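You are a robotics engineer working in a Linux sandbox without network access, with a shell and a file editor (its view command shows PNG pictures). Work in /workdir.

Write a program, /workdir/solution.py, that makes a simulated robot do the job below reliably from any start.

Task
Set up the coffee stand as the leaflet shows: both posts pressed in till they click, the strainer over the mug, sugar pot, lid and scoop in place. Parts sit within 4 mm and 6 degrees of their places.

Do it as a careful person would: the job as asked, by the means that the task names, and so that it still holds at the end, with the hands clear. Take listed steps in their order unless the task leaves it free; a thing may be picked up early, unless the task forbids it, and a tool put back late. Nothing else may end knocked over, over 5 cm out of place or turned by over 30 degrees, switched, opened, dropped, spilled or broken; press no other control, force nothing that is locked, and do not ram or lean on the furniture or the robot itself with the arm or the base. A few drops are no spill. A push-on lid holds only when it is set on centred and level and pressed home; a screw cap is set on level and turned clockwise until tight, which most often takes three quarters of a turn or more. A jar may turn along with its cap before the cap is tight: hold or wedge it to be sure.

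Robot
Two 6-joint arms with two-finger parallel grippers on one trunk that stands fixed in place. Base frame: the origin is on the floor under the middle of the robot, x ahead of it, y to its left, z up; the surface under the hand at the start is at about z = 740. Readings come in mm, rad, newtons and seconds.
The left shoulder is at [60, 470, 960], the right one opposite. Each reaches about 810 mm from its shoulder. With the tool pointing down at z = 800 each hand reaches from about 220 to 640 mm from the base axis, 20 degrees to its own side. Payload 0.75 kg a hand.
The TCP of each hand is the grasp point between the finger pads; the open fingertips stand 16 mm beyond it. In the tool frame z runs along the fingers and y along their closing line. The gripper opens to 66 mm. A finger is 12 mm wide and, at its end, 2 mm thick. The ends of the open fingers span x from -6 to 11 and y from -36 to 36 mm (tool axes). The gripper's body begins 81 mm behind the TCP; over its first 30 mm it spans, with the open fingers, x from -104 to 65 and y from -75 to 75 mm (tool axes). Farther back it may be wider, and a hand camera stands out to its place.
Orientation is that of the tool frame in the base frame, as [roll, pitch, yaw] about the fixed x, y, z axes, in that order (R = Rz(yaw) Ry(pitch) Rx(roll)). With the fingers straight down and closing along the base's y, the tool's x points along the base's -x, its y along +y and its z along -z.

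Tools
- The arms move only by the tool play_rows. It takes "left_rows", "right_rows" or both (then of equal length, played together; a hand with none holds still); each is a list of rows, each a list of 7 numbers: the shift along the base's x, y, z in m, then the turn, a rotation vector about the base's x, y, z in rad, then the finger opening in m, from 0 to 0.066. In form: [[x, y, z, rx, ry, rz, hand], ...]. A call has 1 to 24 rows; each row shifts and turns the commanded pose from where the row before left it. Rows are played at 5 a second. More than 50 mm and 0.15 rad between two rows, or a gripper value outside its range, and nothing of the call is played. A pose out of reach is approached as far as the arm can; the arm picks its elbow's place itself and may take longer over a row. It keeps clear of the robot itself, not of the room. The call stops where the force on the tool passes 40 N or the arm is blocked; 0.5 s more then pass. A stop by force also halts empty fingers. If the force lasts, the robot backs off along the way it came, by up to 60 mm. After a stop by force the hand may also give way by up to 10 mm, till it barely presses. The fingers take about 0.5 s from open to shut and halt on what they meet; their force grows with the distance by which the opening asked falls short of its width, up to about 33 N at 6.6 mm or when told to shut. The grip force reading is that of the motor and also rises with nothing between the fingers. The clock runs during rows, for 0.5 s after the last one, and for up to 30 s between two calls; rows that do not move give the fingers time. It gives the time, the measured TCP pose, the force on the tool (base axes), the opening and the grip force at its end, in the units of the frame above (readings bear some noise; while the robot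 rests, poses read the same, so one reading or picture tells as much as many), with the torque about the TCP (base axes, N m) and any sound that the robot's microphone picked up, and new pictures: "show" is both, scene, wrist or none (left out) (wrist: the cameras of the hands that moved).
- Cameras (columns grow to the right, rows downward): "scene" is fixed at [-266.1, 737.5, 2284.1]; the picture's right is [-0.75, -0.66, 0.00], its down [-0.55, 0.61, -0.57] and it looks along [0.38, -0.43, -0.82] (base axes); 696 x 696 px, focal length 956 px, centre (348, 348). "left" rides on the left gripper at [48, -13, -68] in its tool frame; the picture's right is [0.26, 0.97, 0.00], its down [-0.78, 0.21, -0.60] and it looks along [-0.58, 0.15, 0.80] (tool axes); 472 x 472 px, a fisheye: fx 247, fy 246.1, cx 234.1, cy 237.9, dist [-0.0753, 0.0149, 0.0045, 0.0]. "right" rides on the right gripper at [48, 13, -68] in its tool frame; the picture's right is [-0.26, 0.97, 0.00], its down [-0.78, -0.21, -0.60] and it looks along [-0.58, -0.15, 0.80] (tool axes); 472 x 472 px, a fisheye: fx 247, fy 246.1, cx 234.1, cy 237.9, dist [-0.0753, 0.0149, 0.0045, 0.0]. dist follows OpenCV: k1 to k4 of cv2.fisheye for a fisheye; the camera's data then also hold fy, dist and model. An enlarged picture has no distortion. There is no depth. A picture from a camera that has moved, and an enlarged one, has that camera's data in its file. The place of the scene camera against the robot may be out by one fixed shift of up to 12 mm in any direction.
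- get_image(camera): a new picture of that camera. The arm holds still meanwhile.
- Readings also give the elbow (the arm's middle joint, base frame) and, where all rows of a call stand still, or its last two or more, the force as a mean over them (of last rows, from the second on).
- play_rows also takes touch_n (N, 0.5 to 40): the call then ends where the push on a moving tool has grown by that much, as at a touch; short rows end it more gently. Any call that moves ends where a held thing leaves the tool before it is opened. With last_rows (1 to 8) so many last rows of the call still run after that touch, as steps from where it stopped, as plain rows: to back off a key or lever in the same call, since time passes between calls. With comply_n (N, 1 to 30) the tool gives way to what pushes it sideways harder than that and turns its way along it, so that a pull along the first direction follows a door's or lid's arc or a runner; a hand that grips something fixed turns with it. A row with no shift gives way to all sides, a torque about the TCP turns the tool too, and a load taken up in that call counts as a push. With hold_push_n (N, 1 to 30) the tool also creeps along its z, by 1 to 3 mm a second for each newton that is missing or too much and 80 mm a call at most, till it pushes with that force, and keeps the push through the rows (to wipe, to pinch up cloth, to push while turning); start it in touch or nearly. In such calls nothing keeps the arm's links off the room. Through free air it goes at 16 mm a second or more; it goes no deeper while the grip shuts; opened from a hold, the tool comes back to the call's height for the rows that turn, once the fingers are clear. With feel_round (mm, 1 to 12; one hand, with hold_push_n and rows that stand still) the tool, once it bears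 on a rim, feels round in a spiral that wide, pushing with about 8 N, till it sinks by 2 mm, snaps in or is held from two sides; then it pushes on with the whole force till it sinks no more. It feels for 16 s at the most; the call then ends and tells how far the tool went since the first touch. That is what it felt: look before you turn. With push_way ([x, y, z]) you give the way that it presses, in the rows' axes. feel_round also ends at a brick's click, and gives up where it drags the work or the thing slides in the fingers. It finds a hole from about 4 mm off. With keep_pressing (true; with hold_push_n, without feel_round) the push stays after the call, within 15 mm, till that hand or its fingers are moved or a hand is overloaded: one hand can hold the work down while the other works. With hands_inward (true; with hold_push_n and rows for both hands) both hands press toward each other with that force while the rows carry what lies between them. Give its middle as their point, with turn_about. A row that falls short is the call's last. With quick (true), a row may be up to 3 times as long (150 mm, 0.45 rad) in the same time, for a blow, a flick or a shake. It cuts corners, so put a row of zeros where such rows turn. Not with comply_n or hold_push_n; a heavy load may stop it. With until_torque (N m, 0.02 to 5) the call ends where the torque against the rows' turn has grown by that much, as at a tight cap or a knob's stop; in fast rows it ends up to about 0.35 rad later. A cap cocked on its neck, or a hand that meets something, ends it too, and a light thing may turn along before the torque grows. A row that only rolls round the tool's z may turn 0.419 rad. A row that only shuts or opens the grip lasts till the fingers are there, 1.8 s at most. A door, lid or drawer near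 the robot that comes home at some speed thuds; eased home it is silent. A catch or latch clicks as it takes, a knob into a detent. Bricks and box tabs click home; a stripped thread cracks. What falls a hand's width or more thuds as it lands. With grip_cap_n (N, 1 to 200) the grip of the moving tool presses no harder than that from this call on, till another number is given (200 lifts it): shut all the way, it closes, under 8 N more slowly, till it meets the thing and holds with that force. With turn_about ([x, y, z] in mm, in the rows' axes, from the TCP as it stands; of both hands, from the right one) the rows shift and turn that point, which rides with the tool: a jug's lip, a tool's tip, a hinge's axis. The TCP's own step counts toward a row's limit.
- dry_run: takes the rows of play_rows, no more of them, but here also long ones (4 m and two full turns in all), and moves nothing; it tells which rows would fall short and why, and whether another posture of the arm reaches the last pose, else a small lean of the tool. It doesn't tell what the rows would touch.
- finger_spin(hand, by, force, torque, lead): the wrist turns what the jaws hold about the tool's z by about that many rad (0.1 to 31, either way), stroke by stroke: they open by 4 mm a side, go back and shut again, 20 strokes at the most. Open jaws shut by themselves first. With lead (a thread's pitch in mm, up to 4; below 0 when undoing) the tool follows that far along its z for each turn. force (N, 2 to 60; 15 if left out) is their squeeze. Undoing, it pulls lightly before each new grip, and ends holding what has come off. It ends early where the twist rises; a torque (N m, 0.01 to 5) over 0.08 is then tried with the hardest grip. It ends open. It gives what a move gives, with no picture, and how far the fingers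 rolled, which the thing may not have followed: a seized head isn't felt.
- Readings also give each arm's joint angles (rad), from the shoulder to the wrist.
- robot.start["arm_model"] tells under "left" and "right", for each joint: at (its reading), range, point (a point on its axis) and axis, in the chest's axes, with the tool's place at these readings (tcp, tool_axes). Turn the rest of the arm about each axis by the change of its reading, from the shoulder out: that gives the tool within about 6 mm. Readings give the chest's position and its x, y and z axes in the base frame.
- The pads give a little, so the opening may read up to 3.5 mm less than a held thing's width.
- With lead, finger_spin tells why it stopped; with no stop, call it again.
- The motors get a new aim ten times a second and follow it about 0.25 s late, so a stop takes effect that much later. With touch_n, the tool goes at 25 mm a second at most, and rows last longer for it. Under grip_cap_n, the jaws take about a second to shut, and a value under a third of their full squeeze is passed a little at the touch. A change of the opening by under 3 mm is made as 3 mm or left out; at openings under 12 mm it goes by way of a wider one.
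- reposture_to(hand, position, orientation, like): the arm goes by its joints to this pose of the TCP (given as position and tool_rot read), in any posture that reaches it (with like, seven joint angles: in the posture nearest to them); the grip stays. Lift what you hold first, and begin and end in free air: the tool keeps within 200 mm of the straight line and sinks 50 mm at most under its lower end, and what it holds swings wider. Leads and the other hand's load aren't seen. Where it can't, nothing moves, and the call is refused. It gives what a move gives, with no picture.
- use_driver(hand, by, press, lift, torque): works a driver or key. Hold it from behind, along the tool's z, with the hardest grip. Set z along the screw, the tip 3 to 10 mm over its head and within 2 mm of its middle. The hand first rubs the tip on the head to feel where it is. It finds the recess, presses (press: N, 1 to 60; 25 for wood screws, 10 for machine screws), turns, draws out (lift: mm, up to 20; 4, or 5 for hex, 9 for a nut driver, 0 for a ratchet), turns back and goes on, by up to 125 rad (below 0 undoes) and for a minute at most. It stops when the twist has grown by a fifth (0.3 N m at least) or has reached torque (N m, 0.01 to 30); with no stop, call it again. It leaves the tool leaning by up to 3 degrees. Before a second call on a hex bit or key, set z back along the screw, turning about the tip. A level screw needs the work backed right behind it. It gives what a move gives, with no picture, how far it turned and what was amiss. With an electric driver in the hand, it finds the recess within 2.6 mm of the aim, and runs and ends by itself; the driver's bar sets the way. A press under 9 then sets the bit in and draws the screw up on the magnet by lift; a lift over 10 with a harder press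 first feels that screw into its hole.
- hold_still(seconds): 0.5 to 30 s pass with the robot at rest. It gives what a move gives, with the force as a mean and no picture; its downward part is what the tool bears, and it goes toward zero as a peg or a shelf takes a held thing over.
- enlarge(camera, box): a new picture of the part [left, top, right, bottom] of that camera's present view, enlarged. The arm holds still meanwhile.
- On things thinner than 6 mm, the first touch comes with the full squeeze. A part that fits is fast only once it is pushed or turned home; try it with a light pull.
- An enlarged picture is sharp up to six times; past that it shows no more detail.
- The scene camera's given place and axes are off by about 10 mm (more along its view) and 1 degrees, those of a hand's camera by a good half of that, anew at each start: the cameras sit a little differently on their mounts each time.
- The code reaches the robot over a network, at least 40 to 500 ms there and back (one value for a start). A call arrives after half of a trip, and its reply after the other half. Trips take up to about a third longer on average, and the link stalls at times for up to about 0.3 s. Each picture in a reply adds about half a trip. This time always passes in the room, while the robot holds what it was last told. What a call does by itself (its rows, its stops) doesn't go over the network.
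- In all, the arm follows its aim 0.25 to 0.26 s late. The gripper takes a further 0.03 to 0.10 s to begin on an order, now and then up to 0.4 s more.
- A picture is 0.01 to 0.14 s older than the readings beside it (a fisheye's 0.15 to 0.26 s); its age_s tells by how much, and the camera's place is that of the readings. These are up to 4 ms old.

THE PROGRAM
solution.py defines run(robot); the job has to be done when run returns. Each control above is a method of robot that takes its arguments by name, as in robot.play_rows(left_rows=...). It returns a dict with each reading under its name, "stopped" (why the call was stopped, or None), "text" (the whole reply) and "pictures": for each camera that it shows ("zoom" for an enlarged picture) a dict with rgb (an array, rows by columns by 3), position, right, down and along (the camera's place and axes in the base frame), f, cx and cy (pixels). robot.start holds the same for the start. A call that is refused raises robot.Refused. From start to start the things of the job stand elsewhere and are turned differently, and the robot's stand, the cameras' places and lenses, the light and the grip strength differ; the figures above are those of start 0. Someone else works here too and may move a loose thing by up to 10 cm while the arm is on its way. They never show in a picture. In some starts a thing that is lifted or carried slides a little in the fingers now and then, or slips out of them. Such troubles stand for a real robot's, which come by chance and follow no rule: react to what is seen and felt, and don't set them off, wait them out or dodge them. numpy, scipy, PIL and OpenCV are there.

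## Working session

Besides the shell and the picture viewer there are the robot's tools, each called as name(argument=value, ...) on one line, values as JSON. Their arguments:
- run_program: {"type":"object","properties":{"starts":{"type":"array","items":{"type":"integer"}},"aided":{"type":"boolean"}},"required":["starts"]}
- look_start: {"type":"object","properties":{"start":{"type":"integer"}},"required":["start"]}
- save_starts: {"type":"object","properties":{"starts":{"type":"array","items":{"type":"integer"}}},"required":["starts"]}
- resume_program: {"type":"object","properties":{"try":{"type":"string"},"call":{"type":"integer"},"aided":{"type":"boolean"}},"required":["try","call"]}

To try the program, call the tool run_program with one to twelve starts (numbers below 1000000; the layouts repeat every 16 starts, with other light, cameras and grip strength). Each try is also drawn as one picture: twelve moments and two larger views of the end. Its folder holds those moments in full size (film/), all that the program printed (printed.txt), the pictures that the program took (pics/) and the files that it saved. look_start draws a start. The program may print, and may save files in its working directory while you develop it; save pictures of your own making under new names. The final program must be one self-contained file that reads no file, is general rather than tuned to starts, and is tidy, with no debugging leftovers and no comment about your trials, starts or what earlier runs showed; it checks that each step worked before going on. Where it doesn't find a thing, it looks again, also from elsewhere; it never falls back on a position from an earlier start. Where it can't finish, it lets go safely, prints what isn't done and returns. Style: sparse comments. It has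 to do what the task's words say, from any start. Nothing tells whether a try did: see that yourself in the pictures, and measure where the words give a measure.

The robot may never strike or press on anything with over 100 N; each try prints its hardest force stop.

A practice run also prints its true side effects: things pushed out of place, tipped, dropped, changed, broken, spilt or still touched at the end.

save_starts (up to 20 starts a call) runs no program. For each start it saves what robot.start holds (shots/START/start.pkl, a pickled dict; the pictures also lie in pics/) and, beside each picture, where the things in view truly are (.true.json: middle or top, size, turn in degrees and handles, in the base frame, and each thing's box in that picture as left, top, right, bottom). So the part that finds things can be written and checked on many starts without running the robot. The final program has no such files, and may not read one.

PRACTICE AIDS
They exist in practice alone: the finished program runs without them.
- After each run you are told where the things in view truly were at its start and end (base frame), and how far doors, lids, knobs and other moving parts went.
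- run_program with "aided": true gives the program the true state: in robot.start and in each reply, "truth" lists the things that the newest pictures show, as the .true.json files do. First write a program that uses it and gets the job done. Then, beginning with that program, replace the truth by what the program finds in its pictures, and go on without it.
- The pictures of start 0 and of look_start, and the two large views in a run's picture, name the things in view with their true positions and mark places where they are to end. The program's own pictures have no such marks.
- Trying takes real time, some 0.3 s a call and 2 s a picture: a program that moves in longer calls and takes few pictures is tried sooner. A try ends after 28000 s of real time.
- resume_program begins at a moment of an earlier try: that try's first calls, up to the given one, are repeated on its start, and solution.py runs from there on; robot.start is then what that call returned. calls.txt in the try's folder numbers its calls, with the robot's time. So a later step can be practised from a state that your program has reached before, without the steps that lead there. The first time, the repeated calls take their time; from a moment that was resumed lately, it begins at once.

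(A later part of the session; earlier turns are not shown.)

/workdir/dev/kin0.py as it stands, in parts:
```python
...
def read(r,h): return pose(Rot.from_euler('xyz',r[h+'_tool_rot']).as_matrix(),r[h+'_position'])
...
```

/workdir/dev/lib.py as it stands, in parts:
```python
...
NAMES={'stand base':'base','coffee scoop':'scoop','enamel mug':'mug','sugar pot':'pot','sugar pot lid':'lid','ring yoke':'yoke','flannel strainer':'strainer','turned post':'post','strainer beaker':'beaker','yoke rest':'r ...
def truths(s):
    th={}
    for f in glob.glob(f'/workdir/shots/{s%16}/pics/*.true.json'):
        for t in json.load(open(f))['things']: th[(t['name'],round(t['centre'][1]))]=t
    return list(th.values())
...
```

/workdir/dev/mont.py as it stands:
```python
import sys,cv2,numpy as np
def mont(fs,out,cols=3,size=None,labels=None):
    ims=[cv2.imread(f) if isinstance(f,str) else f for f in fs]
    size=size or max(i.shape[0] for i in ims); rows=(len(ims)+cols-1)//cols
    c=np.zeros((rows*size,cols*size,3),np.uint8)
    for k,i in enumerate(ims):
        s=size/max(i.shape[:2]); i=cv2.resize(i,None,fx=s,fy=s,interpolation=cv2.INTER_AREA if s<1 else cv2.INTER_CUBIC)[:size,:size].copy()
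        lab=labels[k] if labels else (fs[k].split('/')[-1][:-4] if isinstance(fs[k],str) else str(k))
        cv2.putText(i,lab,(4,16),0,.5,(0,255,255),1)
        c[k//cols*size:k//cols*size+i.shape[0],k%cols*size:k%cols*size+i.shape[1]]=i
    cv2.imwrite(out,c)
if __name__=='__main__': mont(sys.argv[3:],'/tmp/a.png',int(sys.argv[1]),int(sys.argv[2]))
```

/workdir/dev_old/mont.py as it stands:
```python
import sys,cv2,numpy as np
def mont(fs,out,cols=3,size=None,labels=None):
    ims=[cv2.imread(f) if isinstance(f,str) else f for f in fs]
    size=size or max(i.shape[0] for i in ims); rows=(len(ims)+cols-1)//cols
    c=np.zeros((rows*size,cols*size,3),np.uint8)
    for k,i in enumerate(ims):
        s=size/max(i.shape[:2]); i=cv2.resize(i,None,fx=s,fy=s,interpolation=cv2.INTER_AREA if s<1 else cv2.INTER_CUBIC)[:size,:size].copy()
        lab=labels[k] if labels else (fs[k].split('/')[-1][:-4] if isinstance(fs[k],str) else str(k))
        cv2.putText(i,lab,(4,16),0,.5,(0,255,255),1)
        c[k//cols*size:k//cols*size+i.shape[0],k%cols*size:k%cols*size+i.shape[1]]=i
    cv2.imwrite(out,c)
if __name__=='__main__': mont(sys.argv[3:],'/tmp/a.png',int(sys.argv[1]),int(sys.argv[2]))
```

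```bash
cd /workdir; cat src/e_arm.py
```

```text
# ---------------------------------------------------------------- the arms

UPPER, CRANK, FORE, HAND = math.hypot(60, 300), math.atan2(60, 300), 300.0, 199.7
LOW = np.array([-2.9, -1.7, 0.42, -2.6, 0.25, -2.9])
HIGH = np.array([2.9, 1.17, 2.95, 2.6, 2.13, 2.9])
PARK = np.array([-0.1, -0.3, 1.6, 0, 1.84, 0])
SPRINGS = np.array([130, 265, 220, 100, 130, 100]) * 1000.0
OPEN = 66.0
CAMERAS = {"left": pose(rotv([-0.5442, -0.4184, 1.2639]), (47.7, -12.7, -67.7)),
           "right": pose(rotv([-0.4485, -0.5823, 1.7589]), (47.6, 12.6, -68.0))}
FISHEYE = np.array([[247, 0, 234.1], [0, 246.1, 237.9], [0, 0, 1]]), np.array([-0.0753, 0.0149, 0.0045, 0])


class Setback(Exception):
    """A step did not go as planned."""


def camera_of(picture):
    U, _, V = np.linalg.svd(np.array([picture["right"], picture["down"], picture["along"]]).T)
    return pose(U @ V, picture["position"])


class Arm:
    """One arm. Joint vectors are as the motors read them; tool_at and solve give and take true poses."""

    def __init__(self, robot, side):
        self.robot, self.side = robot, side
        self.sign = -1 if side == "left" else 1
        self.shoulder = np.array([60, -470.0 * self.sign, 960])
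        self.offsets, self.camera, self.white = np.zeros(6), CAMERAS[side], np.ones(3)
        self.lens, self.held, self.grip = None, None, OPEN
        self.trim = np.zeros((2, 6))
        self.heard = ""
        self.note(robot.start)
        self.aim = self.q + self.lag(self.q)[0]

    def frames(self, q):
        """The axes of the six joints, a point on each, and the tool's pose."""
        waist = rot_z(self.sign * q[0])
        elbow = self.shoulder + waist @ rot_y(q[1] + CRANK)[:, 2] * UPPER
        fore = waist @ rot_y(q[1] + q[2])
        wrist = elbow + FORE * fore[:, 2]
        rolled = fore @ rot_z(self.sign * q[3])
        R = rolled @ rot_y(q[4]) @ rot_z(self.sign * q[5])
        axes = np.array([self.sign * Z, waist[:, 1], waist[:, 1], self.sign * fore[:, 2], rolled[:, 1], self.sign * R[:, 2]])
        return axes, np.array([self.shoulder, self.shoulder, elbow, wrist, wrist, wrist]), pose(R, wrist + HAND * R[:, 2])

    def forward(self, q):
        return self.frames(q)[2]

    def inverse(self, T):
        """Joint angles for one pose or many; NaN where the wrist cannot get there."""
        W = T[..., :3, 3] - HAND * T[..., :3, 2] - self.shoulder
        turn, out = np.arctan2(W[..., 1], W[..., 0]), np.hypot(W[..., 0], W[..., 1])
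        far = np.hypot(out, W[..., 2])
        cos = (UPPER ** 2 + far ** 2 - FORE ** 2) / (2 * UPPER * far)
        upper = np.arctan2(out, W[..., 2]) - np.arccos(np.where(np.abs(cos) < 1, cos, np.nan))
        fore = np.arctan2(out - UPPER * np.sin(upper), W[..., 2] - UPPER * np.cos(upper))
        c, s, cf, sf = np.cos(turn), np.sin(turn), np.cos(fore), np.sin(fore)
        M = np.stack([c * cf, s * cf, -sf, -s, c, 0 * c, c * sf, s * sf, cf], -1).reshape(T[..., :3, :3].shape) @ T[..., :3, :3]
        return np.stack([self.sign * turn, upper - CRANK, fore - upper + CRANK,
                         self.sign * np.arctan2(M[..., 1, 2], M[..., 0, 2]), np.arccos(np.clip(M[..., 2, 2], -1, 1)),
                         self.sign * np.arctan2(M[..., 2, 1], -M[..., 2, 0])], -1)

    def tool_at(self, q):
        return self.forward(q + self.offsets)

    def solve(self, T):
        return self.inverse(T) - self.offsets

    def jacobian(self, q, point):
        axes, origins, _ = self.frames(q + self.offsets)
        return np.vstack([np.cross(axes, point - origins).T, axes.T])

    @property
    def tool(self):
        return self.tool_at(self.q)

    def note(self, reply):
        side = self.side
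        self.read = pose(Rotation.from_euler("xyz", reply[side + "_tool_rot"]).as_matrix(), reply[side + "_position"])
        self.q = self.inverse(self.read)
        if np.isnan(self.q).any():
            self.q = np.delete(reply[side + "_joint angles"], 2)
        self.opening = max(0.0, float(reply[side + "_opening"]))
        self.force = np.array(reply.get(side + "_mean force", reply[side + "_contact_force"]), float)
        self.heard += reply["text"]
        return reply

    def lag(self, q):
        """How far the aim leads a joint at rest under gravity, and the width of its friction to either side."""
        out = self.forward(np.r_[0, q[1:]])[0, 2]
        load = 0.5 * math.sin(q[1] + CRANK) + 0.35 * math.sin(q[1] + q[2]) + 0.15 * out
        return np.array([0, -35 * load, -5, 0, -6 * out, 0]) / 1000, np.array([2.7, 8 + 15 * load, 6, 2, 3, 1.5]) / 1000

    def lead(self, q, way):
        sag, friction = self.lag(q)
        up, down = self.trim
        return sag + way * friction + np.where(way > 0, up, np.where(way < 0, down, (up + down) / 2))

    def send(self, aims, rest=0, **options):
        """Plays the aims, one to a row, and then some still rows."""
        rows, last = [], self.aim
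        for aim in aims:
            count, steps = 0, [np.full(6, np.inf)]
            while max(max(norm(s[:3]) / 49, norm(s[3:]) / 0.148) for s in steps) > 1:
                count += 1
                poses = [self.forward(last + (aim - last) * k / count) for k in range(count + 1)]
                steps = [between(A, B) for A, B in zip(poses, poses[1:])]
            rows += [[*(s[:3] / 1000), *s[3:], self.grip / 1000] for s in steps]
            last = aim
        rows += [[0, 0, 0, 0, 0, 0, self.grip / 1000]] * rest
        self.aim = last
        for first in range(0, len(rows), 24):
            reply = self.note(self.robot.play_rows(**{self.side + "_rows": rows[first:first + 24]}, **options))
            if reply["stopped"] or "out of reach" in reply["text"]:
                self.aim, self.trim = self.q.copy(), np.zeros((2, 6))
                return reply["stopped"] or "out of reach"
        return None

    def follow(self, path, speed=40.0, rest=0, **options):
        """Goes along the joint path, easing in and out, with sag and friction made up for."""
        path = np.array([self.q] + list(path))
        poses = [self.forward(q) for q in path]
        steps = [between(A, B) for A, B in zip(poses, poses[1:])]
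        length = np.r_[0, np.cumsum([max(norm(s[:3]), 320 * norm(s[3:]), 1e-6) for s in steps])]
        count = math.ceil(length[-1] / speed)
        pace = np.minimum(1, 0.4 * np.minimum(np.arange(1, count + 3), np.arange(count + 2, 0, -1))) if count > 1 else [1]
        marks = np.cumsum(pace) / np.sum(pace) * length[-1]
        points = np.array([np.interp(marks, length, joint) for joint in path.T]).T
        aims, last, way = [], self.q, np.zeros(6)
        for q in points:
            way = np.where(np.abs(q - last) > 0.0006, np.sign(q - last), way)
            aims.append(q + self.lead(q, way))
            last = q
        stopped = self.send(aims, rest, **options)
        return stopped, way

    def learn(self, goal, way, rate):
        """Trims the lead by what a move in free air fell short."""
        short = np.clip(goal - self.q, -0.02, 0.02) * rate
        self.trim += np.array([np.where(way > 0, 1, 0.6), np.where(way < 0, 1, 0.6)]) * short * np.abs(way)

    def go(self, path, speed=40.0, rest=2, **options):
        stopped, way = self.follow(path, speed, rest, **options)
        if stopped:
            raise Setback("the %s arm stopped: %s" % (self.side, stopped))
        self.learn(path[-1], way, 0.5)

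    def line(self, T, start=None, step=15.0):
        """Joints along the straight way to T."""
        start = self.tool if start is None else start
        d = between(start, T)
        count = math.ceil(max(norm(d[:3]) / step, norm(d[3:]) / 0.08, 1))
        return self.solve(np.array([nudged(start, d * k / count) for k in range(1, count + 1)]))

    def resync(self, q):
        """Goes to q by its joints, which also makes the aim known exactly."""
        T = self.forward(q)
        self.note(self.robot.reposture_to(hand=self.side, position=list(T[:3, 3]), like=list(np.insert(q, 2, 0)),
                                          orientation=list(Rotation.from_matrix(T[:3, :3]).as_euler("xyz"))))
        self.aim = q.copy()

    def set_grip(self, opening, rest=2, **options):
        self.grip = float(np.clip(opening, 0, OPEN))
        return self.send([], rest, **options)

    def shoot(self, points):
        """An enlarged picture that takes in the points."""
        C = apply(inv(self.tool @ self.camera), points)
        C[:, 2] = np.maximum(C[:, 2], 0.35 * np.linalg.norm(C, axis=1))
        uv = cv2.fisheye.distortPoints((C[:, :2] / C[:, 2:])[None], *FISHEYE)[0]
        low = np.clip(uv.min(0), [50, 0], [350, 330])
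        high = np.clip(uv.max(0), low + 60, [420, 400])
        picture = self.robot.enlarge(camera=self.side, box=[int(v) for v in (*low, *high)])["pictures"]["zoom"]
        if self.lens is None:
            self.lens = inv(self.read) @ camera_of(picture)
        self.q = self.inverse(camera_of(picture) @ inv(self.lens))
        return View(picture, self)


def within(q, margin=0.0):
    return ((q > LOW + margin) & (q < HIGH - margin)).all(-1)
```

```bash
cd /workdir; cat src/f_world.py; cat dev/lib.py dev/t_survey.py dev/e5.py
```

```text
# ---------------------------------------------------------------- what is where

ARM_DOUBT = np.r_[np.array([0.6, 0.7, 0.7, 2, 2, 2.2]) * DEG, 5, 5, 5, np.full(3, 0.45 * DEG)]
TABLE_TONE = np.array([130, 160, 173])


class Thing:
    """A part or an obstacle. T is its pose in the room or, while it is held, in the tool's frame."""

    def __init__(self, name, kind, slot):
        self.name, self.kind, self.slot = name, kind, slice(slot, slot + 6)
        self.T, self.rest, self.holder, self.support = None, None, None, None

    @property
    def pose(self):
        return self.holder.tool @ self.T if self.holder else self.T

    @property
    def middle(self):
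        return apply(self.pose, self.kind.mid)

    def level(self):
        if self.rest is not None:
            self.T = flat_pose(*self.T[:2, 3], 0, yaw_of(self.T @ inv(self.rest))) @ self.rest


class World:
    """A Kalman filter over both arms' calibration and the poses of all things."""

    def __init__(self, arms):
        self.arms = arms
        kinds = dict(base=BASE, leaflet=LEAFLET, block=BLOCK, yoke=YOKE, post_a=POST, post_b=POST, strainer=STRAINER,
                     beaker=BEAKER, pot=POT, lid=LID, mug=MUG, rest=REST, scoop=SCOOP)
        self.things = [Thing(name, kind, 24 + 6 * k) for k, (name, kind) in enumerate(kinds.items())]
        vars(self).update({thing.name: thing for thing in self.things})
        self.P = np.diag(np.r_[ARM_DOUBT, ARM_DOUBT, np.ones(6 * len(kinds))] ** 2)

    def known(self, *but):
        return [thing for thing in self.things if thing.T is not None and thing not in but]

    def forget(self, index, sigmas):
        self.P[index, :] = self.P[:, index] = 0
        self.P[index, index] = np.square(sigmas)

    def put(self, thing, T, doubt=(3, 3, 3, 0.03, 0.03, 0.05), rest=None, holder=None, support=None):
        thing.T, thing.rest, thing.holder, thing.support = T, rest, holder, support
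        self.forget(np.arange(len(self.P))[thing.slot], doubt)

    def loosen(self, thing):
        """Leaves room for the arm's own small errors, which change from one posture to the next."""
        index = np.arange(len(self.P))[thing.slot]
        self.P[index, index] += np.square([0.5, 0.5, 0.5, 0.004, 0.004, 0.004])
        if thing.rest is not None:
            thing.level()
            self.forget(index[2:5], [0.7, 0.004, 0.004])

    def carry_along(self, thing, before):
        for rider in self.known():
            if rider.support is thing:
                was, rider.T = rider.T, thing.pose @ inv(before) @ rider.T
                self.carry_along(rider, was)

    def slopes(self, view, thing, point):
        """How the thing's pose against the camera changes with the filter's state."""
        H = np.zeros((6, len(self.P)))
        first, R = 12 * self.arms.index(view.arm), view.tool[:3, :3]
        if thing and not thing.holder:
            H[:, first:first + 6] = -view.arm.jacobian(view.q, point)
        H[:3, first + 6:first + 9] = -R
        H[:, first + 9:first + 12] = -np.vstack([np.cross(R.T, point - view.eye).T, R])
        if thing:
            H[:, thing.slot] = np.kron(np.eye(2), R if thing.holder else np.eye(3))
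        return H

    def absorb(self, H, S, change, cov):
        gain = self.P @ H.T @ np.linalg.inv(S)
        self.P = self.P - gain @ (S - cov) @ gain.T
        self.P = (self.P + self.P.T) / 2
        step = gain @ change
        for arm, x in zip(self.arms, step[:24].reshape(2, 12)):
            arm.offsets, arm.camera = arm.offsets + x[:6], nudged(arm.camera, x[6:])
        for thing in self.known():
            thing.T = nudged(thing.T, step[thing.slot])

    def scenery(self, view, *but):
        """The bodies that may hide a thing or show behind it."""
        bodies = [(fingers(round(view.opening, 1)), view.tool), (PLATFORM.shape, np.eye(4))]
        for thing in self.known(*but):
            if not thing.holder or thing.holder is view.arm:
                bodies.append((thing.kind.shape, view.tool @ thing.T if thing.holder else thing.T))
        return bodies

    def sight_fingers(self, view):
        """Calibrates the camera's place on the hand."""
        view.locate()
        H = self.slopes(view, None, view.tool[:3, 3])
        S = H @ self.P @ H.T + np.diag(np.square([0.15, 0.15, 0.15, 0.004, 0.004, 0.004]))
        tips, fits = fingers(round(view.opening, 1), 0, 30), []
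        depth = math.sqrt(view.T[:3, 2] @ S[:3, :3] @ view.T[:3, 2])
        for k in (-1.6, -0.8, 0, 0.8, 1.6) if depth > 1 else (0,):
            T = shifted(view.tool, view.T[:3, 2] * k * depth)
            if depth > 1:
                T = slide(view, tips, T, [], 4 * depth)[0]
            for reaches in ((14, 8), (5, 3)):
                fit = refine(view, tips, T, view.tool, S, [(fingers(round(view.opening, 1), 30), T)], reaches)
                T = fit.T
            fits.append(fit)
        fit = max(fits, key=lambda f: f.quality)
        if fit.quality > 0.45:
            self.absorb(H, S, between(view.tool, fit.T), fit.cov)
        return fit.quality

    def predict(self, view, thing):
        """Where the view should show the thing, the slopes of that, and its covariance."""
        view.locate()
        T = view.tool @ thing.T if thing.holder else thing.T
        H = self.slopes(view, thing, T[:3, 3])
        sight = apply(T, thing.kind.mid) - view.eye
        blur = norm(sight) / view.f
        floor = np.diag(np.square(np.r_[np.full(3, 0.05 + 0.2 * blur), np.full(3, (0.1 + 0.3 * blur) / thing.kind.radius)]))
        floor[:3, :3] += np.outer(sight, sight) * ((0.2 + 0.3 * blur) / thing.kind.radius) ** 2
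        return T, H, H @ self.P @ H.T + floor

    def match(self, view, thing, starts=()):
        """The best fit of the thing near where it is expected."""
        T, _, S = self.predict(view, thing)
        others = self.scenery(view, thing)
        scale = view.f / max(30.0, (apply(T, thing.kind.mid) - view.eye) @ view.T[:3, 2])
        doubt = math.sqrt(np.trace(S[:3, :3]) / 2 + np.trace(S[3:, 3:]) * norm(thing.kind.mid) ** 2 / 3)
        starts = list(starts) or [T]
        if doubt * scale > 4:
            starts.append(slide(view, thing.kind.shape, starts[0], others, 3 * doubt)[0])
        fits = [refine(view, thing.kind.shape, start, T, S, others, (12, 7, 4) if doubt * scale > 2 else (7, 4, 3))
                for start in starts]
        return max(fits, key=lambda f: f.quality * min(1.0, f.cover / 25))

    def sight(self, view, thing, starts=(), least=0.5):
        """Takes in what the view shows of the thing. True: seen. False: not where it was. None: hidden."""
        self.loosen(thing)
        fit = thing.fit = self.match(view, thing, starts)
        if fit.cover < 12:
            return None
        T, H, S = self.predict(view, thing)
        change = between(T, fit.T)
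        if fit.quality < least or change @ np.linalg.solve(S, change) > 40:
            return False
        self.absorb(H, S, change, fit.cov)
        return True

    def unexplained(self, view, thing):
        """For each pixel, how far no known thing accounts for it (0 to 1)."""
        view.locate()
        grid = np.arange(2, view.size, 4.0)
        uv = np.stack(np.meshgrid(grid, grid), -1).reshape(-1, 2)
        bodies = self.scenery(view, thing)
        _, paint, _, owner = cast(bodies, view.eye, view.rays(uv))
        ground = view.on_plane(uv, TABLE_Z + 20)
        blind = (owner == 0) | (owner == 1) | (np.abs(ground[:, 0] - 560) > 440) | (np.abs(ground[:, 1] + 50) > 720)
        blind |= np.isin(owner, [k for k, (shape, _) in enumerate(bodies) if shape is LEAFLET.shape])

        def spread(mask):
            mask = cv2.dilate(mask.reshape(len(grid), -1).astype(np.uint8), np.ones((3, 3), np.uint8))
            return cv2.resize(mask, (view.size, view.size), interpolation=cv2.INTER_NEAREST)

        taken = spread(blind).astype(np.float32)
        for p in set(paint[owner > 1]):
            suits = view.S[..., p] if p != STEEL else 1 - view.S[..., [WOOD, PINE, RED]].max(-1)
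            taken = np.maximum(taken, spread((paint == p) & (owner > 1)) * cv2.dilate(suits, np.ones((3, 3), np.uint8)))
        return 1 - taken

    def candidates(self, view, thing, rests, near):
        """Poses at which the thing's colours lie on unexplained pixels, as (score, pose, rest)."""
        kind, free, found = thing.kind, self.unexplained(view, thing), []
        mask = cv2.morphologyEx((view.S[..., kind.paint] * free > 0.5).astype(np.uint8), cv2.MORPH_CLOSE, np.ones((5, 5)))
        _, _, stats, centres = cv2.connectedComponentsWithStats(mask)
        for k, rest in itertools.product(np.argsort(-stats[1:, 4])[:5] + 1, rests):
            spot = view.on_plane(centres[k:k + 1], apply(rest, kind.mid)[2])[0]
            span = kind.radius * view.f / norm(spot - view.eye) / (unit(spot - view.eye) @ view.T[:3, 2]) ** 2
            if 0.03 * span ** 2 + 15 < stats[k, 4] < 25 * span ** 2 and (near is None or norm((spot - near)[:2]) < 200):
                count = 1 if kind.fold == 0 and tilt_of(rest) < 0.1 else 24 // max(1, kind.fold)
                yaws = np.arange(count) * 2 * PI / max(1, kind.fold) / count
                found += correlate(view, free, kind, rest, spot, yaws, span, stats[k])
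        return sorted(found, key=lambda c: -c[0])

    def find(self, thing, views, rests=None, near=None, doubt=(8, 8, 1, 0.01, 0.01, 0.2), least=1.0):
        """Searches the views for the thing and, where it is found, takes it into the filter."""
        before, best = (thing.T, thing.rest, thing.holder, thing.support, self.P.copy()), (least, None)
        for view in views:
            tried = []
            for score, T, rest in self.candidates(view, thing, rests or thing.kind.rests, near):
                if score + 0.95 < best[0] or len(tried) == 3:
                    break
                if all((np.abs(between(T, U)) > [12, 12, 12, 0.5, 0.5, 0.5]).any() for U in tried):
                    tried.append(T)
                    self.put(thing, T, doubt, rest if doubt[2] <= 1 else None)
                    fit = self.match(view, thing)
                    best = max(best, (score + fit.quality * min(1.0, fit.cover / 30), (fit.T, thing.rest, view)),
                               key=lambda b: b[0])
            if best[0] > 1.62:
                break
        if best[1]:
            T, rest, first = best[1]
            self.put(thing, T, (40, 40, *doubt[2:]), rest)
            if self.sight(first, thing, [T], 0.35):
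                thing.worth = best[0]
                for view in views:
                    if view is not first:
                        self.sight(view, thing)
                return True
        thing.T, thing.rest, thing.holder, thing.support, self.P = before
        return False

    def find_leaflet(self, views):
        """Tries the tent card's white face at all places along the back of the table."""
        u, v = (a.ravel() for a in np.meshgrid(np.linspace(-0.08, 1.08, 12), np.linspace(-1.08, 1.08, 22)))
        face = np.c_[130 * (u - 1), 210 * v, TABLE_Z + 266 * u]
        sign = np.where((u > 0) & (u < 1) & (np.abs(v) < 1), 1.0, -3.0)
        shifts = np.array(list(itertools.product(range(740, 1000, 15), range(-400, 500, 25), [0])))
        yaws = np.arange(-40, 41, 4) * DEG
        score = np.zeros((len(yaws), len(shifts)))
        for view in views:
            view.locate()
            white = cv2.dilate(view.S[..., WHITE], np.ones((3, 3), np.uint8))
            value = (white - 0.35) * (view.S[..., BLACK] < 0.5)
            for k, yaw in enumerate(yaws):
                uv = view.project(face @ rot_z(yaw).T + shifts[:, None])
                ij = np.clip(uv.astype(int), 0, view.size - 1)
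                score[k] += (value[ij[..., 1], ij[..., 0]] * view.inside(uv)) @ sign
        k, n = np.unravel_index(score.argmax(), score.shape)
        self.leaflet.worth = score.max()
        if score.max() > 25:
            self.put(self.leaflet, flat_pose(*shifts[n, :2], TABLE_Z, yaws[k]), rest=LEAFLET.rests[0])
        return self.leaflet.T is not None


def correlate(view, free, kind, rest, spot, yaws, span, blob):
    """Slides the kind's picture, at each yaw, over a blob and gives the best place for each."""
    cell = max(1.0, span / 18)
    half, home = 23, view.project(spot)
    reach = int(min(22, max(blob[2:4]) / 2 / cell * 0.6 + 6 + 10 * (blob[4] < 0.3 * span ** 2)))
    grid = np.arange(-half - reach, half + reach + 1) * cell
    uv = home + np.stack(np.meshgrid(grid, grid), -1)
    ij = np.clip(uv.astype(int), 0, view.size - 1)
    valid = (free[ij[..., 1], ij[..., 0]] * view.inside(uv, 0)).astype(np.float32)
    S = view.S[ij[..., 1], ij[..., 0]]
    D, found = view.rays(uv[reach:-reach, reach:-reach].reshape(-1, 2)), []

    def total(image, mask):
        return cv2.filter2D(image, -1, mask.astype(np.float32))[half:-half, half:-half]

    for yaw in yaws:
        T = pose(rot_z(yaw) @ rest[:3, :3])
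        T[:3, 3] = spot - T[:3, :3] @ kind.mid
        _, paint, _, owner = cast([(kind.shape, T)], view.eye, D)
        paint = np.where(owner == 0, paint, -1).reshape(2 * half + 1, -1)
        inside = (paint >= 0).astype(np.uint8)
        if inside.sum() < 10:
            continue
        ring = cv2.dilate(inside, np.ones((5, 5), np.uint8)) - inside
        score = sum(total((1.6 * S[..., p] - 0.6) * valid, paint == p) for p in set(paint[paint >= 0]))
        score = score / (0.3 * inside.sum() + 0.7 * total(valid, inside)) - total(S[..., kind.paint] * valid, ring) / ring.sum()
        _, best, _, corner = cv2.minMaxLoc(score)
        there = view.on_plane([home + (np.array(corner) - reach) * cell], spot[2])[0]
        found.append((best, shifted(T, there - spot), rest))
    return found


def balance_white(arm, views):
    """Scales the camera's colours so that the table has its usual tone."""
    pixels = np.vstack([view.raw[:view.size // 2:4, ::4].reshape(-1, 3) for view in views]).astype(np.float32)
    blue = pixels[(pixels[:, 2] > 1.12 * pixels[:, 0]) & (pixels[:, 2] > 0.92 * pixels[:, 1]) & (pixels[:, 1] > 60)]
    if len(blue) > 500:
        arm.white = TABLE_TONE / np.median(blue, 0)
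    for view in views:
        view.develop()
import sys,json,glob,pickle,time,os
for f in sorted(glob.glob('/workdir/src/[a-z]_*.py')): exec(compile(open(f).read(),f,'exec'))
sys.path.insert(0,'/workdir/dev')
from mont import mont
np.set_printoptions(suppress=True,linewidth=200,precision=2)
NAMES={'stand base':'base','coffee scoop':'scoop','enamel mug':'mug','sugar pot':'pot','sugar pot lid':'lid','ring yoke':'yoke','flannel strainer':'strainer','turned post':'post','strainer beaker':'beaker','yoke rest':'rest','peg block':'block'}
def truths(s):
    th={}
    for f in glob.glob(f'/workdir/shots/{s%16}/pics/*.true.json'):
        for t in json.load(open(f))['things']: th[(t['name'],round(t['centre'][1]))]=t
    return list(th.values())
def compare(w,tr):
    o=[]
    for t in w.things:
        n=t.name.split('_')[0]
        if t.T is None: o.append(f'{t.name}:MISSING'); continue
        c=[x for x in tr if NAMES.get(x['name'])==n]
        if not c: continue
        m=apply(t.pose,{'mug':(0,-10,28),'strainer':(0,-24,-24)}.get(n,t.kind.mid)); x=min(c,key=lambda x:norm(m-x['centre'])); e=m-x['centre']
        yaw=yaw_of(t.pose) if n!='scoop' else math.atan2(t.pose[1,0],t.pose[0,0])
        f=2 if n=='scoop' else t.kind.fold; ey=wrap((yaw-x['yaw']*DEG)*f)/f/DEG if f else 0
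        o.append(f'{t.name[:6]} {norm(e[:2]):.1f}'+(f'z{e[2]:.0f}' if abs(e[2])>1.5 else '')+(f'@{ey:.0f}' if abs(ey)>1.5 else '')+('!!' if norm(e)>5 or abs(ey)>6 else ''))
    return ' '.join(o)
def draw(w,v,k=2,things=None):
    v.locate(); im=cv2.resize(v.raw[:,:,::-1],None,fx=k,fy=k,interpolation=cv2.INTER_CUBIC); op=round(v.opening,1)
    items=[(t.kind.shape,v.tool@t.T if t.holder else t.T,w.scenery(v,t)) for t in (things or w.known()) if not t.holder or t.holder is v.arm]+[(fingers(op,0,30),v.tool,[(fingers(op,30),v.tool)]+w.scenery(v)[1:])]
    for parts,T,oth in items:
        o=Outline(v,parts,T,oth)
        if len(o)<2: continue
        o.search(4); m,t=o.match(T,2)
        for u,mm,tt,ww in zip(o.uv,m,t,o.weight):
            cv2.circle(im,tuple(int(a) for a in (u*k-.5)*16),18,(0,255,0) if abs(mm)<1.5 and tt/ww>.25 else ((0,0,255) if ww>.9 else (0,200,255)),-1,cv2.LINE_AA,4)
    return im
def mkarms(s=0):
    class R: start=pickle.load(open(f'/workdir/shots/{s%16}/start.pkl','rb'))
    return [Arm(R,h) for h in ('left','right')]
def mkview(arms,rec):
    side,tag,q,op,f,c,raw=rec; a=arms[side=='right']; a.q,a.opening=q,op; v=View(dict(f=f,cx=c[0],cy=c[1],rgb=raw),a); v.tag=tag; return v
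exec(open('/workdir/dev/lib.py').read())
def survey(s):
    recs,_=pickle.load(open(f'/workdir/runs/007_start{s}/views.pkl','rb')); arms=mkarms(s); w=World(arms); V=[mkview(arms,r) for r in recs]
    for a in arms: balance_white(a,[v for v in V if v.arm is a])
    t=time.time(); fq=[w.sight_fingers(v) for v in V if v.tag=='f']; S=[v for v in V if v.tag=='s']
    w.find(w.base,S); w.find_leaflet(S); w.find(w.block,S)
    if w.block.T is not None:
        sc=[]
        for x in BLOCK_SPOTS:
            w.put(w.post_a,w.block.T@pose(p=(x,0,8)),(1,1,1,.02,.02,.1)); F=[w.match(v,w.post_a) for v in S]; sc.append(sum(f.quality*f.cover for f in F)/(1+sum(f.cover for f in F)))
        for p,k in zip((w.post_a,w.post_b),np.argsort(sc)[1:]): w.put(p,w.block.T@pose(p=(BLOCK_SPOTS[k],0,8)),(1,1,1,.02,.02,.1)); p.worth=sc[k]
    w.find(w.yoke,S,doubt=(8,8,8,.15,.15,.2))
    if w.find(w.strainer,S,[pose(p=(0,0,820))]): w.put(w.beaker,flat_pose(*w.strainer.T[:2,3],740))
    for th in (w.pot,w.lid,w.mug,w.rest,w.scoop): w.find(th,S)
    e1=compare(w,truths(s))
    w.forget(np.arange(24),np.r_[ARM_DOUBT,ARM_DOUBT])
    for th in w.known(): w.put(th,th.T,(20,20,5,.1,.1,.1),th.rest)
    for v in V:
        if v.tag=='f': w.sight_fingers(v)
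    for v in S:
        for th in w.known(w.leaflet,w.beaker): w.sight(v,th,[th.T])
    print(e1)
    print(s,f'{time.time()-t:.0f}s',np.round(fq,2),compare(w,truths(s)),'\n    ',' '.join(f'{t.name[:4]}{t.worth:.2f}' for t in w.things if hasattr(t,'worth')),w.leaflet.T is not None and (w.leaflet.T[:2,3].round(),round(yaw_of(w.leaflet.T)/DEG)))
    return w,V
if __name__=='__main__':
    for s in map(int,sys.argv[1:]): w,V=survey(s)
    mont([draw(w,v) for v in V],'/tmp/a.png',4,450)
import pickle
def aim_at(arm,point,far,az,lean,roll):
    point=np.array(point,float); d=point-arm.shoulder; a=math.atan2(d[1],d[0])+az*arm.sign
    R=rot_z(a)@rot_y(-lean)@DOWN@rot_z(roll*arm.sign)
    return pose(R,point-R[:,2]*far-R[:,0]*30)
SURVEY=[((420,400),370,0,.0,0),((610,330),400,.35,.35,-.2),((570,40),400,-.45,.42,.2),((380,70),350,.5,.15,-.1)]
def run(robot):
    arms=[Arm(robot,s) for s in ('left','right')]; out=[]
    for a in arms:
        a.resync(PARK)
    for a in arms:
        for k,(p,far,az,lean,roll) in enumerate(SURVEY):
            T=aim_at(a,(p[0],-a.sign*p[1],740),far,az,lean,roll); q=a.solve(T)
            a.go(list(np.linspace(a.q,q,8)[1:]),rest=4)
            if k==0:
                v=a.shoot(apply(a.tool,np.array(finger_corners(66,1,-8,30)+finger_corners(66,-1,-8,30)))); out.append((a.side,'f',v.q,v.opening,v.f,v.centre,v.raw))
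            v=a.shoot(apply(a.tool,[(x,y,400) for x in (-230,170) for y in (-230,230)])); out.append((a.side,'s',v.q,v.opening,v.f,v.centre,v.raw))
            if k==2:
                a.set_grip(30,4); v=a.shoot(apply(a.tool,np.array(finger_corners(30,1,-8,30)+finger_corners(30,-1,-8,30)))); out.append((a.side,'f',v.q,v.opening,v.f,v.centre,v.raw)); a.grip=66
        a.go(list(np.linspace(a.q,PARK,8)[1:]))
    pickle.dump((out,[a.lens for a in arms]),open('views.pkl','wb'))
```

```bash
cd /workdir; ls dev_old src_old; wc -l src_old/* dev_old/*; cat dev/mont.py; ls runs/007_start0 runs/007_start0/pics; cat runs/007_start0/calls.txt | head -40; git log --oneline | head
```

```text
dev_old:
base.py
bundle.py
e1.py
e2.py
e3.py
e4.py
fing.py
fitshape.py
kin0.py
mont.py
rect.py
shapes0.py

src_old:
   40 dev_old/base.py
   26 dev_old/bundle.py
   23 dev_old/e1.py
   36 dev_old/e2.py
   29 dev_old/e3.py
   40 dev_old/e4.py
   30 dev_old/fing.py
   17 dev_old/fitshape.py
   81 dev_old/kin0.py
   12 dev_old/mont.py
    6 dev_old/rect.py
   35 dev_old/shapes0.py
  375 total
import sys,cv2,numpy as np
def mont(fs,out,cols=3,size=None,labels=None):
    ims=[cv2.imread(f) if isinstance(f,str) else f for f in fs]
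    size=size or max(i.shape[0] for i in ims); rows=(len(ims)+cols-1)//cols
    c=np.zeros((rows*size,cols*size,3),np.uint8)
    for k,i in enumerate(ims):
        s=size/max(i.shape[:2]); i=cv2.resize(i,None,fx=s,fy=s,interpolation=cv2.INTER_AREA if s<1 else cv2.INTER_CUBIC)[:size,:size].copy()
        lab=labels[k] if labels else (fs[k].split('/')[-1][:-4] if isinstance(fs[k],str) else str(k))
        cv2.putText(i,lab,(4,16),0,.5,(0,255,255),1)
        c[k//cols*size:k//cols*size+i.shape[0],k%cols*size:k%cols*size+i.shape[1]]=i
    cv2.imwrite(out,c)
if __name__=='__main__': mont(sys.argv[3:],'/tmp/a.png',int(sys.argv[1]),int(sys.argv[2]))
runs/007_start0:
calls.txt
film
film.png
pics
printed.txt
solution.py
views.pkl

runs/007_start0/pics:
000_left.json
000_left.png
000_right.json
000_right.png
000_scene.json
000_scene.png
005_zoom.json
005_zoom.png
006_zoom.json
006_zoom.png
008_zoom.json
008_zoom.png
011_zoom.json
011_zoom.png
013_zoom.json
013_zoom.png
016_zoom.json
016_zoom.png
020_zoom.json
020_zoom.png
021_zoom.json
021_zoom.png
023_zoom.json
023_zoom.png
026_zoom.json
026_zoom.png
028_zoom.json
028_zoom.png
031_zoom.json
031_zoom.png
1 2.2 s reposture_to
2 4.3 s reposture_to
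3 7.2 s play_rows
4 7.4 s enlarge
5 7.9 s enlarge
6 11.2 s play_rows
7 11.5 s enlarge
8 15.5 s play_rows
9 15.7 s enlarge
10 17.8 s play_rows
11 18.0 s enlarge
12 22.6 s play_rows
13 22.8 s enlarge
14 27.1 s play_rows
15 30.1 s play_rows
16 30.4 s enlarge
17 30.8 s enlarge
18 34.2 s play_rows
19 34.5 s enlarge
20 38.4 s play_rows
21 38.6 s enlarge
22 40.5 s play_rows
23 40.8 s enlarge
24 45.3 s play_rows
25 45.5 s enlarge
26 49.9 s play_rowswc: 'src_old/*': No such file or directory
bash: git: command not found
```

View /workdir/start0/pics/000_scene.png

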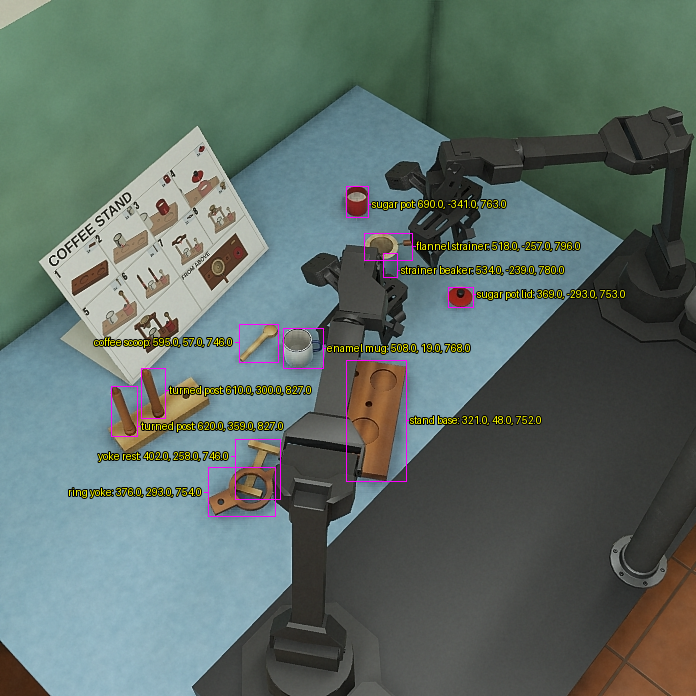

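```bash
cd /workdir; cat > /tmp/l.py <<'E'
exec(open('/workdir/dev/lib.py').read())
for s in range(16):
    print(s,' | '.join(f"{NAMES.get(t['name'],t['name'])[:5]} {t['centre'][0]:.0f},{t['centre'][1]:.0f}"+(f",z{t['centre'][2]:.0f}" if 'yoke' in t['name'] and 'ring' in t['name'] else '')+(f"@{t['yaw']:.0f}" if NAMES.get(t['name']) in('base','mug','yoke','scoop','strainer','block') else '') for t in sorted(truths(s),key=lambda t:NAMES.get(t['name'],t['name'])) if NAMES.get(t['name']) not in('rest',)))
print(truths(0)[:12])
E
python3 /tmp/l.py; cat runs/007_start0/printed.txt; python3 -c "
import cv2,numpy as np,time
print(cv2.__version__,cv2.getNumThreads())
a=np.random.rand(91,91).astype('f');k=np.random.rand(47,47).astype('f')
from scipy import fft
for n in (0,1):
  if n: cv2.setNumThreads(1)
  t=time.time()
  for i in range(50): cv2.filter2D(a,-1,k)
  print((time.time()-t)/50)
t=time.time()
for i in range(50): fft.irfft2(fft.rfft2(a,(96,96))*fft.rfft2(k,(96,96)).conj())
print((time.time()-t)/50)
"
```

```text
0 base 321,48@-58 | beake 534,-239 | lid 369,-293 | mug 508,19@-47 | post 620,359 | post 610,300 | pot 690,-341 | scoop 595,57@5 | strai 518,-257@-43 | yoke 376,293,z754@-108
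1 base 398,32@-6 | beake 576,-221 | block 550,376@-87 | lid 624,67 | mug 428,-101@-122 | post 547,436 | post 550,376 | pot 479,-387 | scoop 662,350@35 | strai 566,-243@-23 | yoke 315,281,z746@144
2 base 437,61@-129 | beake 539,-152 | lid 402,-279 | mug 316,-125@-176 | post 627,340 | post 626,280 | pot 522,-422 | scoop 633,115@163 | strai 520,-166@-54 | yoke 403,276,z754@163
3 base 425,26@-152 | beake 574,-210 | lette 450,1140 | lette 535,1140 | lid 701,-218 | mug 383,-183@-49 | post 586,371 | post 569,314 | pot 452,-297 | scoop 667,259@172 | strai 571,-234@-5 | yoke 409,256,z753@-69
4 base 506,64@-175 | beake 521,-171 | block 602,263@-77 | lid 324,-172 | mug 645,-148@-49 | post 588,322 | post 602,263 | pot 587,-466 | scoop 431,-111@26 | strai 520,-195@-1 | yoke 300,238,z746@107
5 base 558,-22@-87 | block 562,321@-89 | lid 455,-488 | mug 331,-80@-55 | post 561,381 | post 562,321 | pot 496,-302 | scoop 665,310@131 | strai 622,-261@-24 | yoke 360,237,z754@176
6 base 543,32@28 | beake 596,-157 | block 581,255@-94 | lid 332,-134 | mug 525,-337@-104 | post 585,315 | post 581,255 | pot 346,105 | scoop 501,380@125 | strai 589,-179@-18 | yoke 434,277,z755@34
7 base 456,89@157 | lid 607,-84 | mug 375,-303@-106 | post 596,423 | post 597,363 | pot 314,-108 | scoop 643,197@-11 | strai 664,-197@-20 | yoke 412,288,z754@64
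8 base 438,-39@162 | beake 552,-228 | lid 413,-353 | mug 608,-384@22 | post 665,338 | post 648,281 | pot 633,-120 | scoop 635,30@137 | strai 540,-248@-30 | yoke 437,240,z757@-130
9 base 488,-18@-13 | beake 569,-255 | lid 276,-313 | mug 421,-295@114 | post 562,321 | post 570,262 | pot 625,-423 | scoop 484,97@79 | strai 576,-278@19 | yoke 336,290,z746@82
10 base 564,191@33 | beake 529,17 | block 601,437@-96 | lid 562,-242 | mug 348,171@-124 | post 607,496 | post 601,437 | pot 325,2 | scoop 462,450@-10 | strai 532,-7@7 | yoke 296,326,z754@160
11 base 473,197@175 | beake 530,-136 | block 593,379@-69 | lid 651,-355 | mug 326,7@13 | post 571,435 | post 593,379 | pot 613,-190 | scoop 502,-41@-144 | strai 530,-160@0 | yoke 369,406,z746@61
12 base 447,-73@151 | beake 589,-256 | block 576,217@-97 | lid 351,-360 | mug 467,-308@137 | post 583,276 | post 576,217 | pot 558,-481 | scoop 688,222@-146 | strai 591,-279@5 | yoke 319,152,z746@11
13 base 591,184@-92 | beake 521,-39 | block 574,421@-83 | lid 571,-269 | mug 405,-96@-145 | post 567,481 | post 574,421 | pot 558,-189 | scoop 726,435@-172 | strai 522,-63@3 | yoke 309,121,z746@103
14 base 449,149@-12 | beake 548,-20 | block 623,362@-76 | lid 424,-164 | mug 631,136@-16 | post 609,421 | post 623,362 | pot 327,-13 | scoop 664,436@171 | strai 528,-33@-56 | yoke 306,388,z746@-136
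15 base 410,34@-167 | beake 615,-229 | lid 420,-252 | mug 325,-414@159 | post 639,356 | post 644,296 | pot 338,-256 | scoop 395,166@-99 | strai 597,-245@-49 | yoke 610,65,z746@103
[{'name': 'stand base', 'centre': [321.0, 48.0, 752.0], 'size': [236.0, 112.0, 24.0], 'yaw': -58.0, 'tilt': 0, 'foot_top_z': [740.0, 764.0], 'box': [112, 90, 276, 199]}, {'name': 'coffee scoop', 'centre': [595.0, 57.0, 746.0], 'size': [30.0, 12.0, 104.0], 'yaw': 5.0, 'tilt': 90, 'foot_top_z': [740.0, 752.0], 'box': [161, 266, 208, 277]}, {'name': 'enamel mug', 'centre': [508.0, 19.0, 768.0], 'size': [55.0, 75.0, 56.0], 'yaw': -47.0, 'tilt': 0, 'foot_top_z': [740.0, 796.0], 'box': [151, 227, 186, 267]}, {'name': 'sugar pot', 'centre': [690.0, -341.0, 763.0], 'size': [49.0, 49.0, 46.0], 'yaw': -139.0, 'tilt': 0, 'foot_top_z': [740.0, 786.0], 'box': [43, 282, 53, 288]}, {'name': 'sugar pot lid', 'centre': [369.0, -293.0, 753.0], 'size': [50.0, 50.0, 26.0], 'yaw': -88.0, 'tilt': 0, 'foot_top_z': [740.0, 766.0], 'box': [30, 147, 51, 176]}, {'name': 'ring yoke', 'centre': [376.0, 293.0, 754.0], 'size': [152.0, 78.0, 12.0], 'yaw': -108.0, 'tilt': 12, 'foot_top_z': [736.0, 772.0], 'box': [285, 172, 355, 224]}, {'name': 'flannel strainer', 'centre': [518.0, -257.0, 796.0], 'size': [68.0, 116.0, 73.0], 'yaw': -43.0, 'tilt': 0, 'foot_top_z': [760.0, 833.0]}, {'name': 'turned post', 'centre': [620.0, 359.0, 827.0], 'size': [22.0, 22.0, 158.0], 'yaw': -100.0, 'tilt': 0, 'foot_top_z': [748.0, 906.0], 'box': [302, 294, 332, 351]}, {'name': 'turned post', 'centre': [610.0, 300.0, 827.0], 'size': [22.0, 22.0, 158.0], 'yaw': -100.0, 'tilt': 0, 'foot_top_z': [748.0, 906.0], 'box': [281, 290, 308, 348]}, {'name': 'strainer beaker', 'centre': [534.0, -239.0, 780.0], 'size': [64.0, 64.0, 80.0], 'yaw': -113.0, 'tilt':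 0, 'foot_top_z': [740.0, 820.0]}, {'name': 'yoke rest', 'centre': [402.0, 258.0, 746.0], 'size': [102.0, 60.0, 12.0], 'yaw': -66.0, 'tilt': 0, 'foot_top_z': [740.0, 752.0], 'box': [272, 186, 327, 229]}]
4.12.0 2
0.006402406692504883
0.005742378234863281
0.00016354560852050782
```

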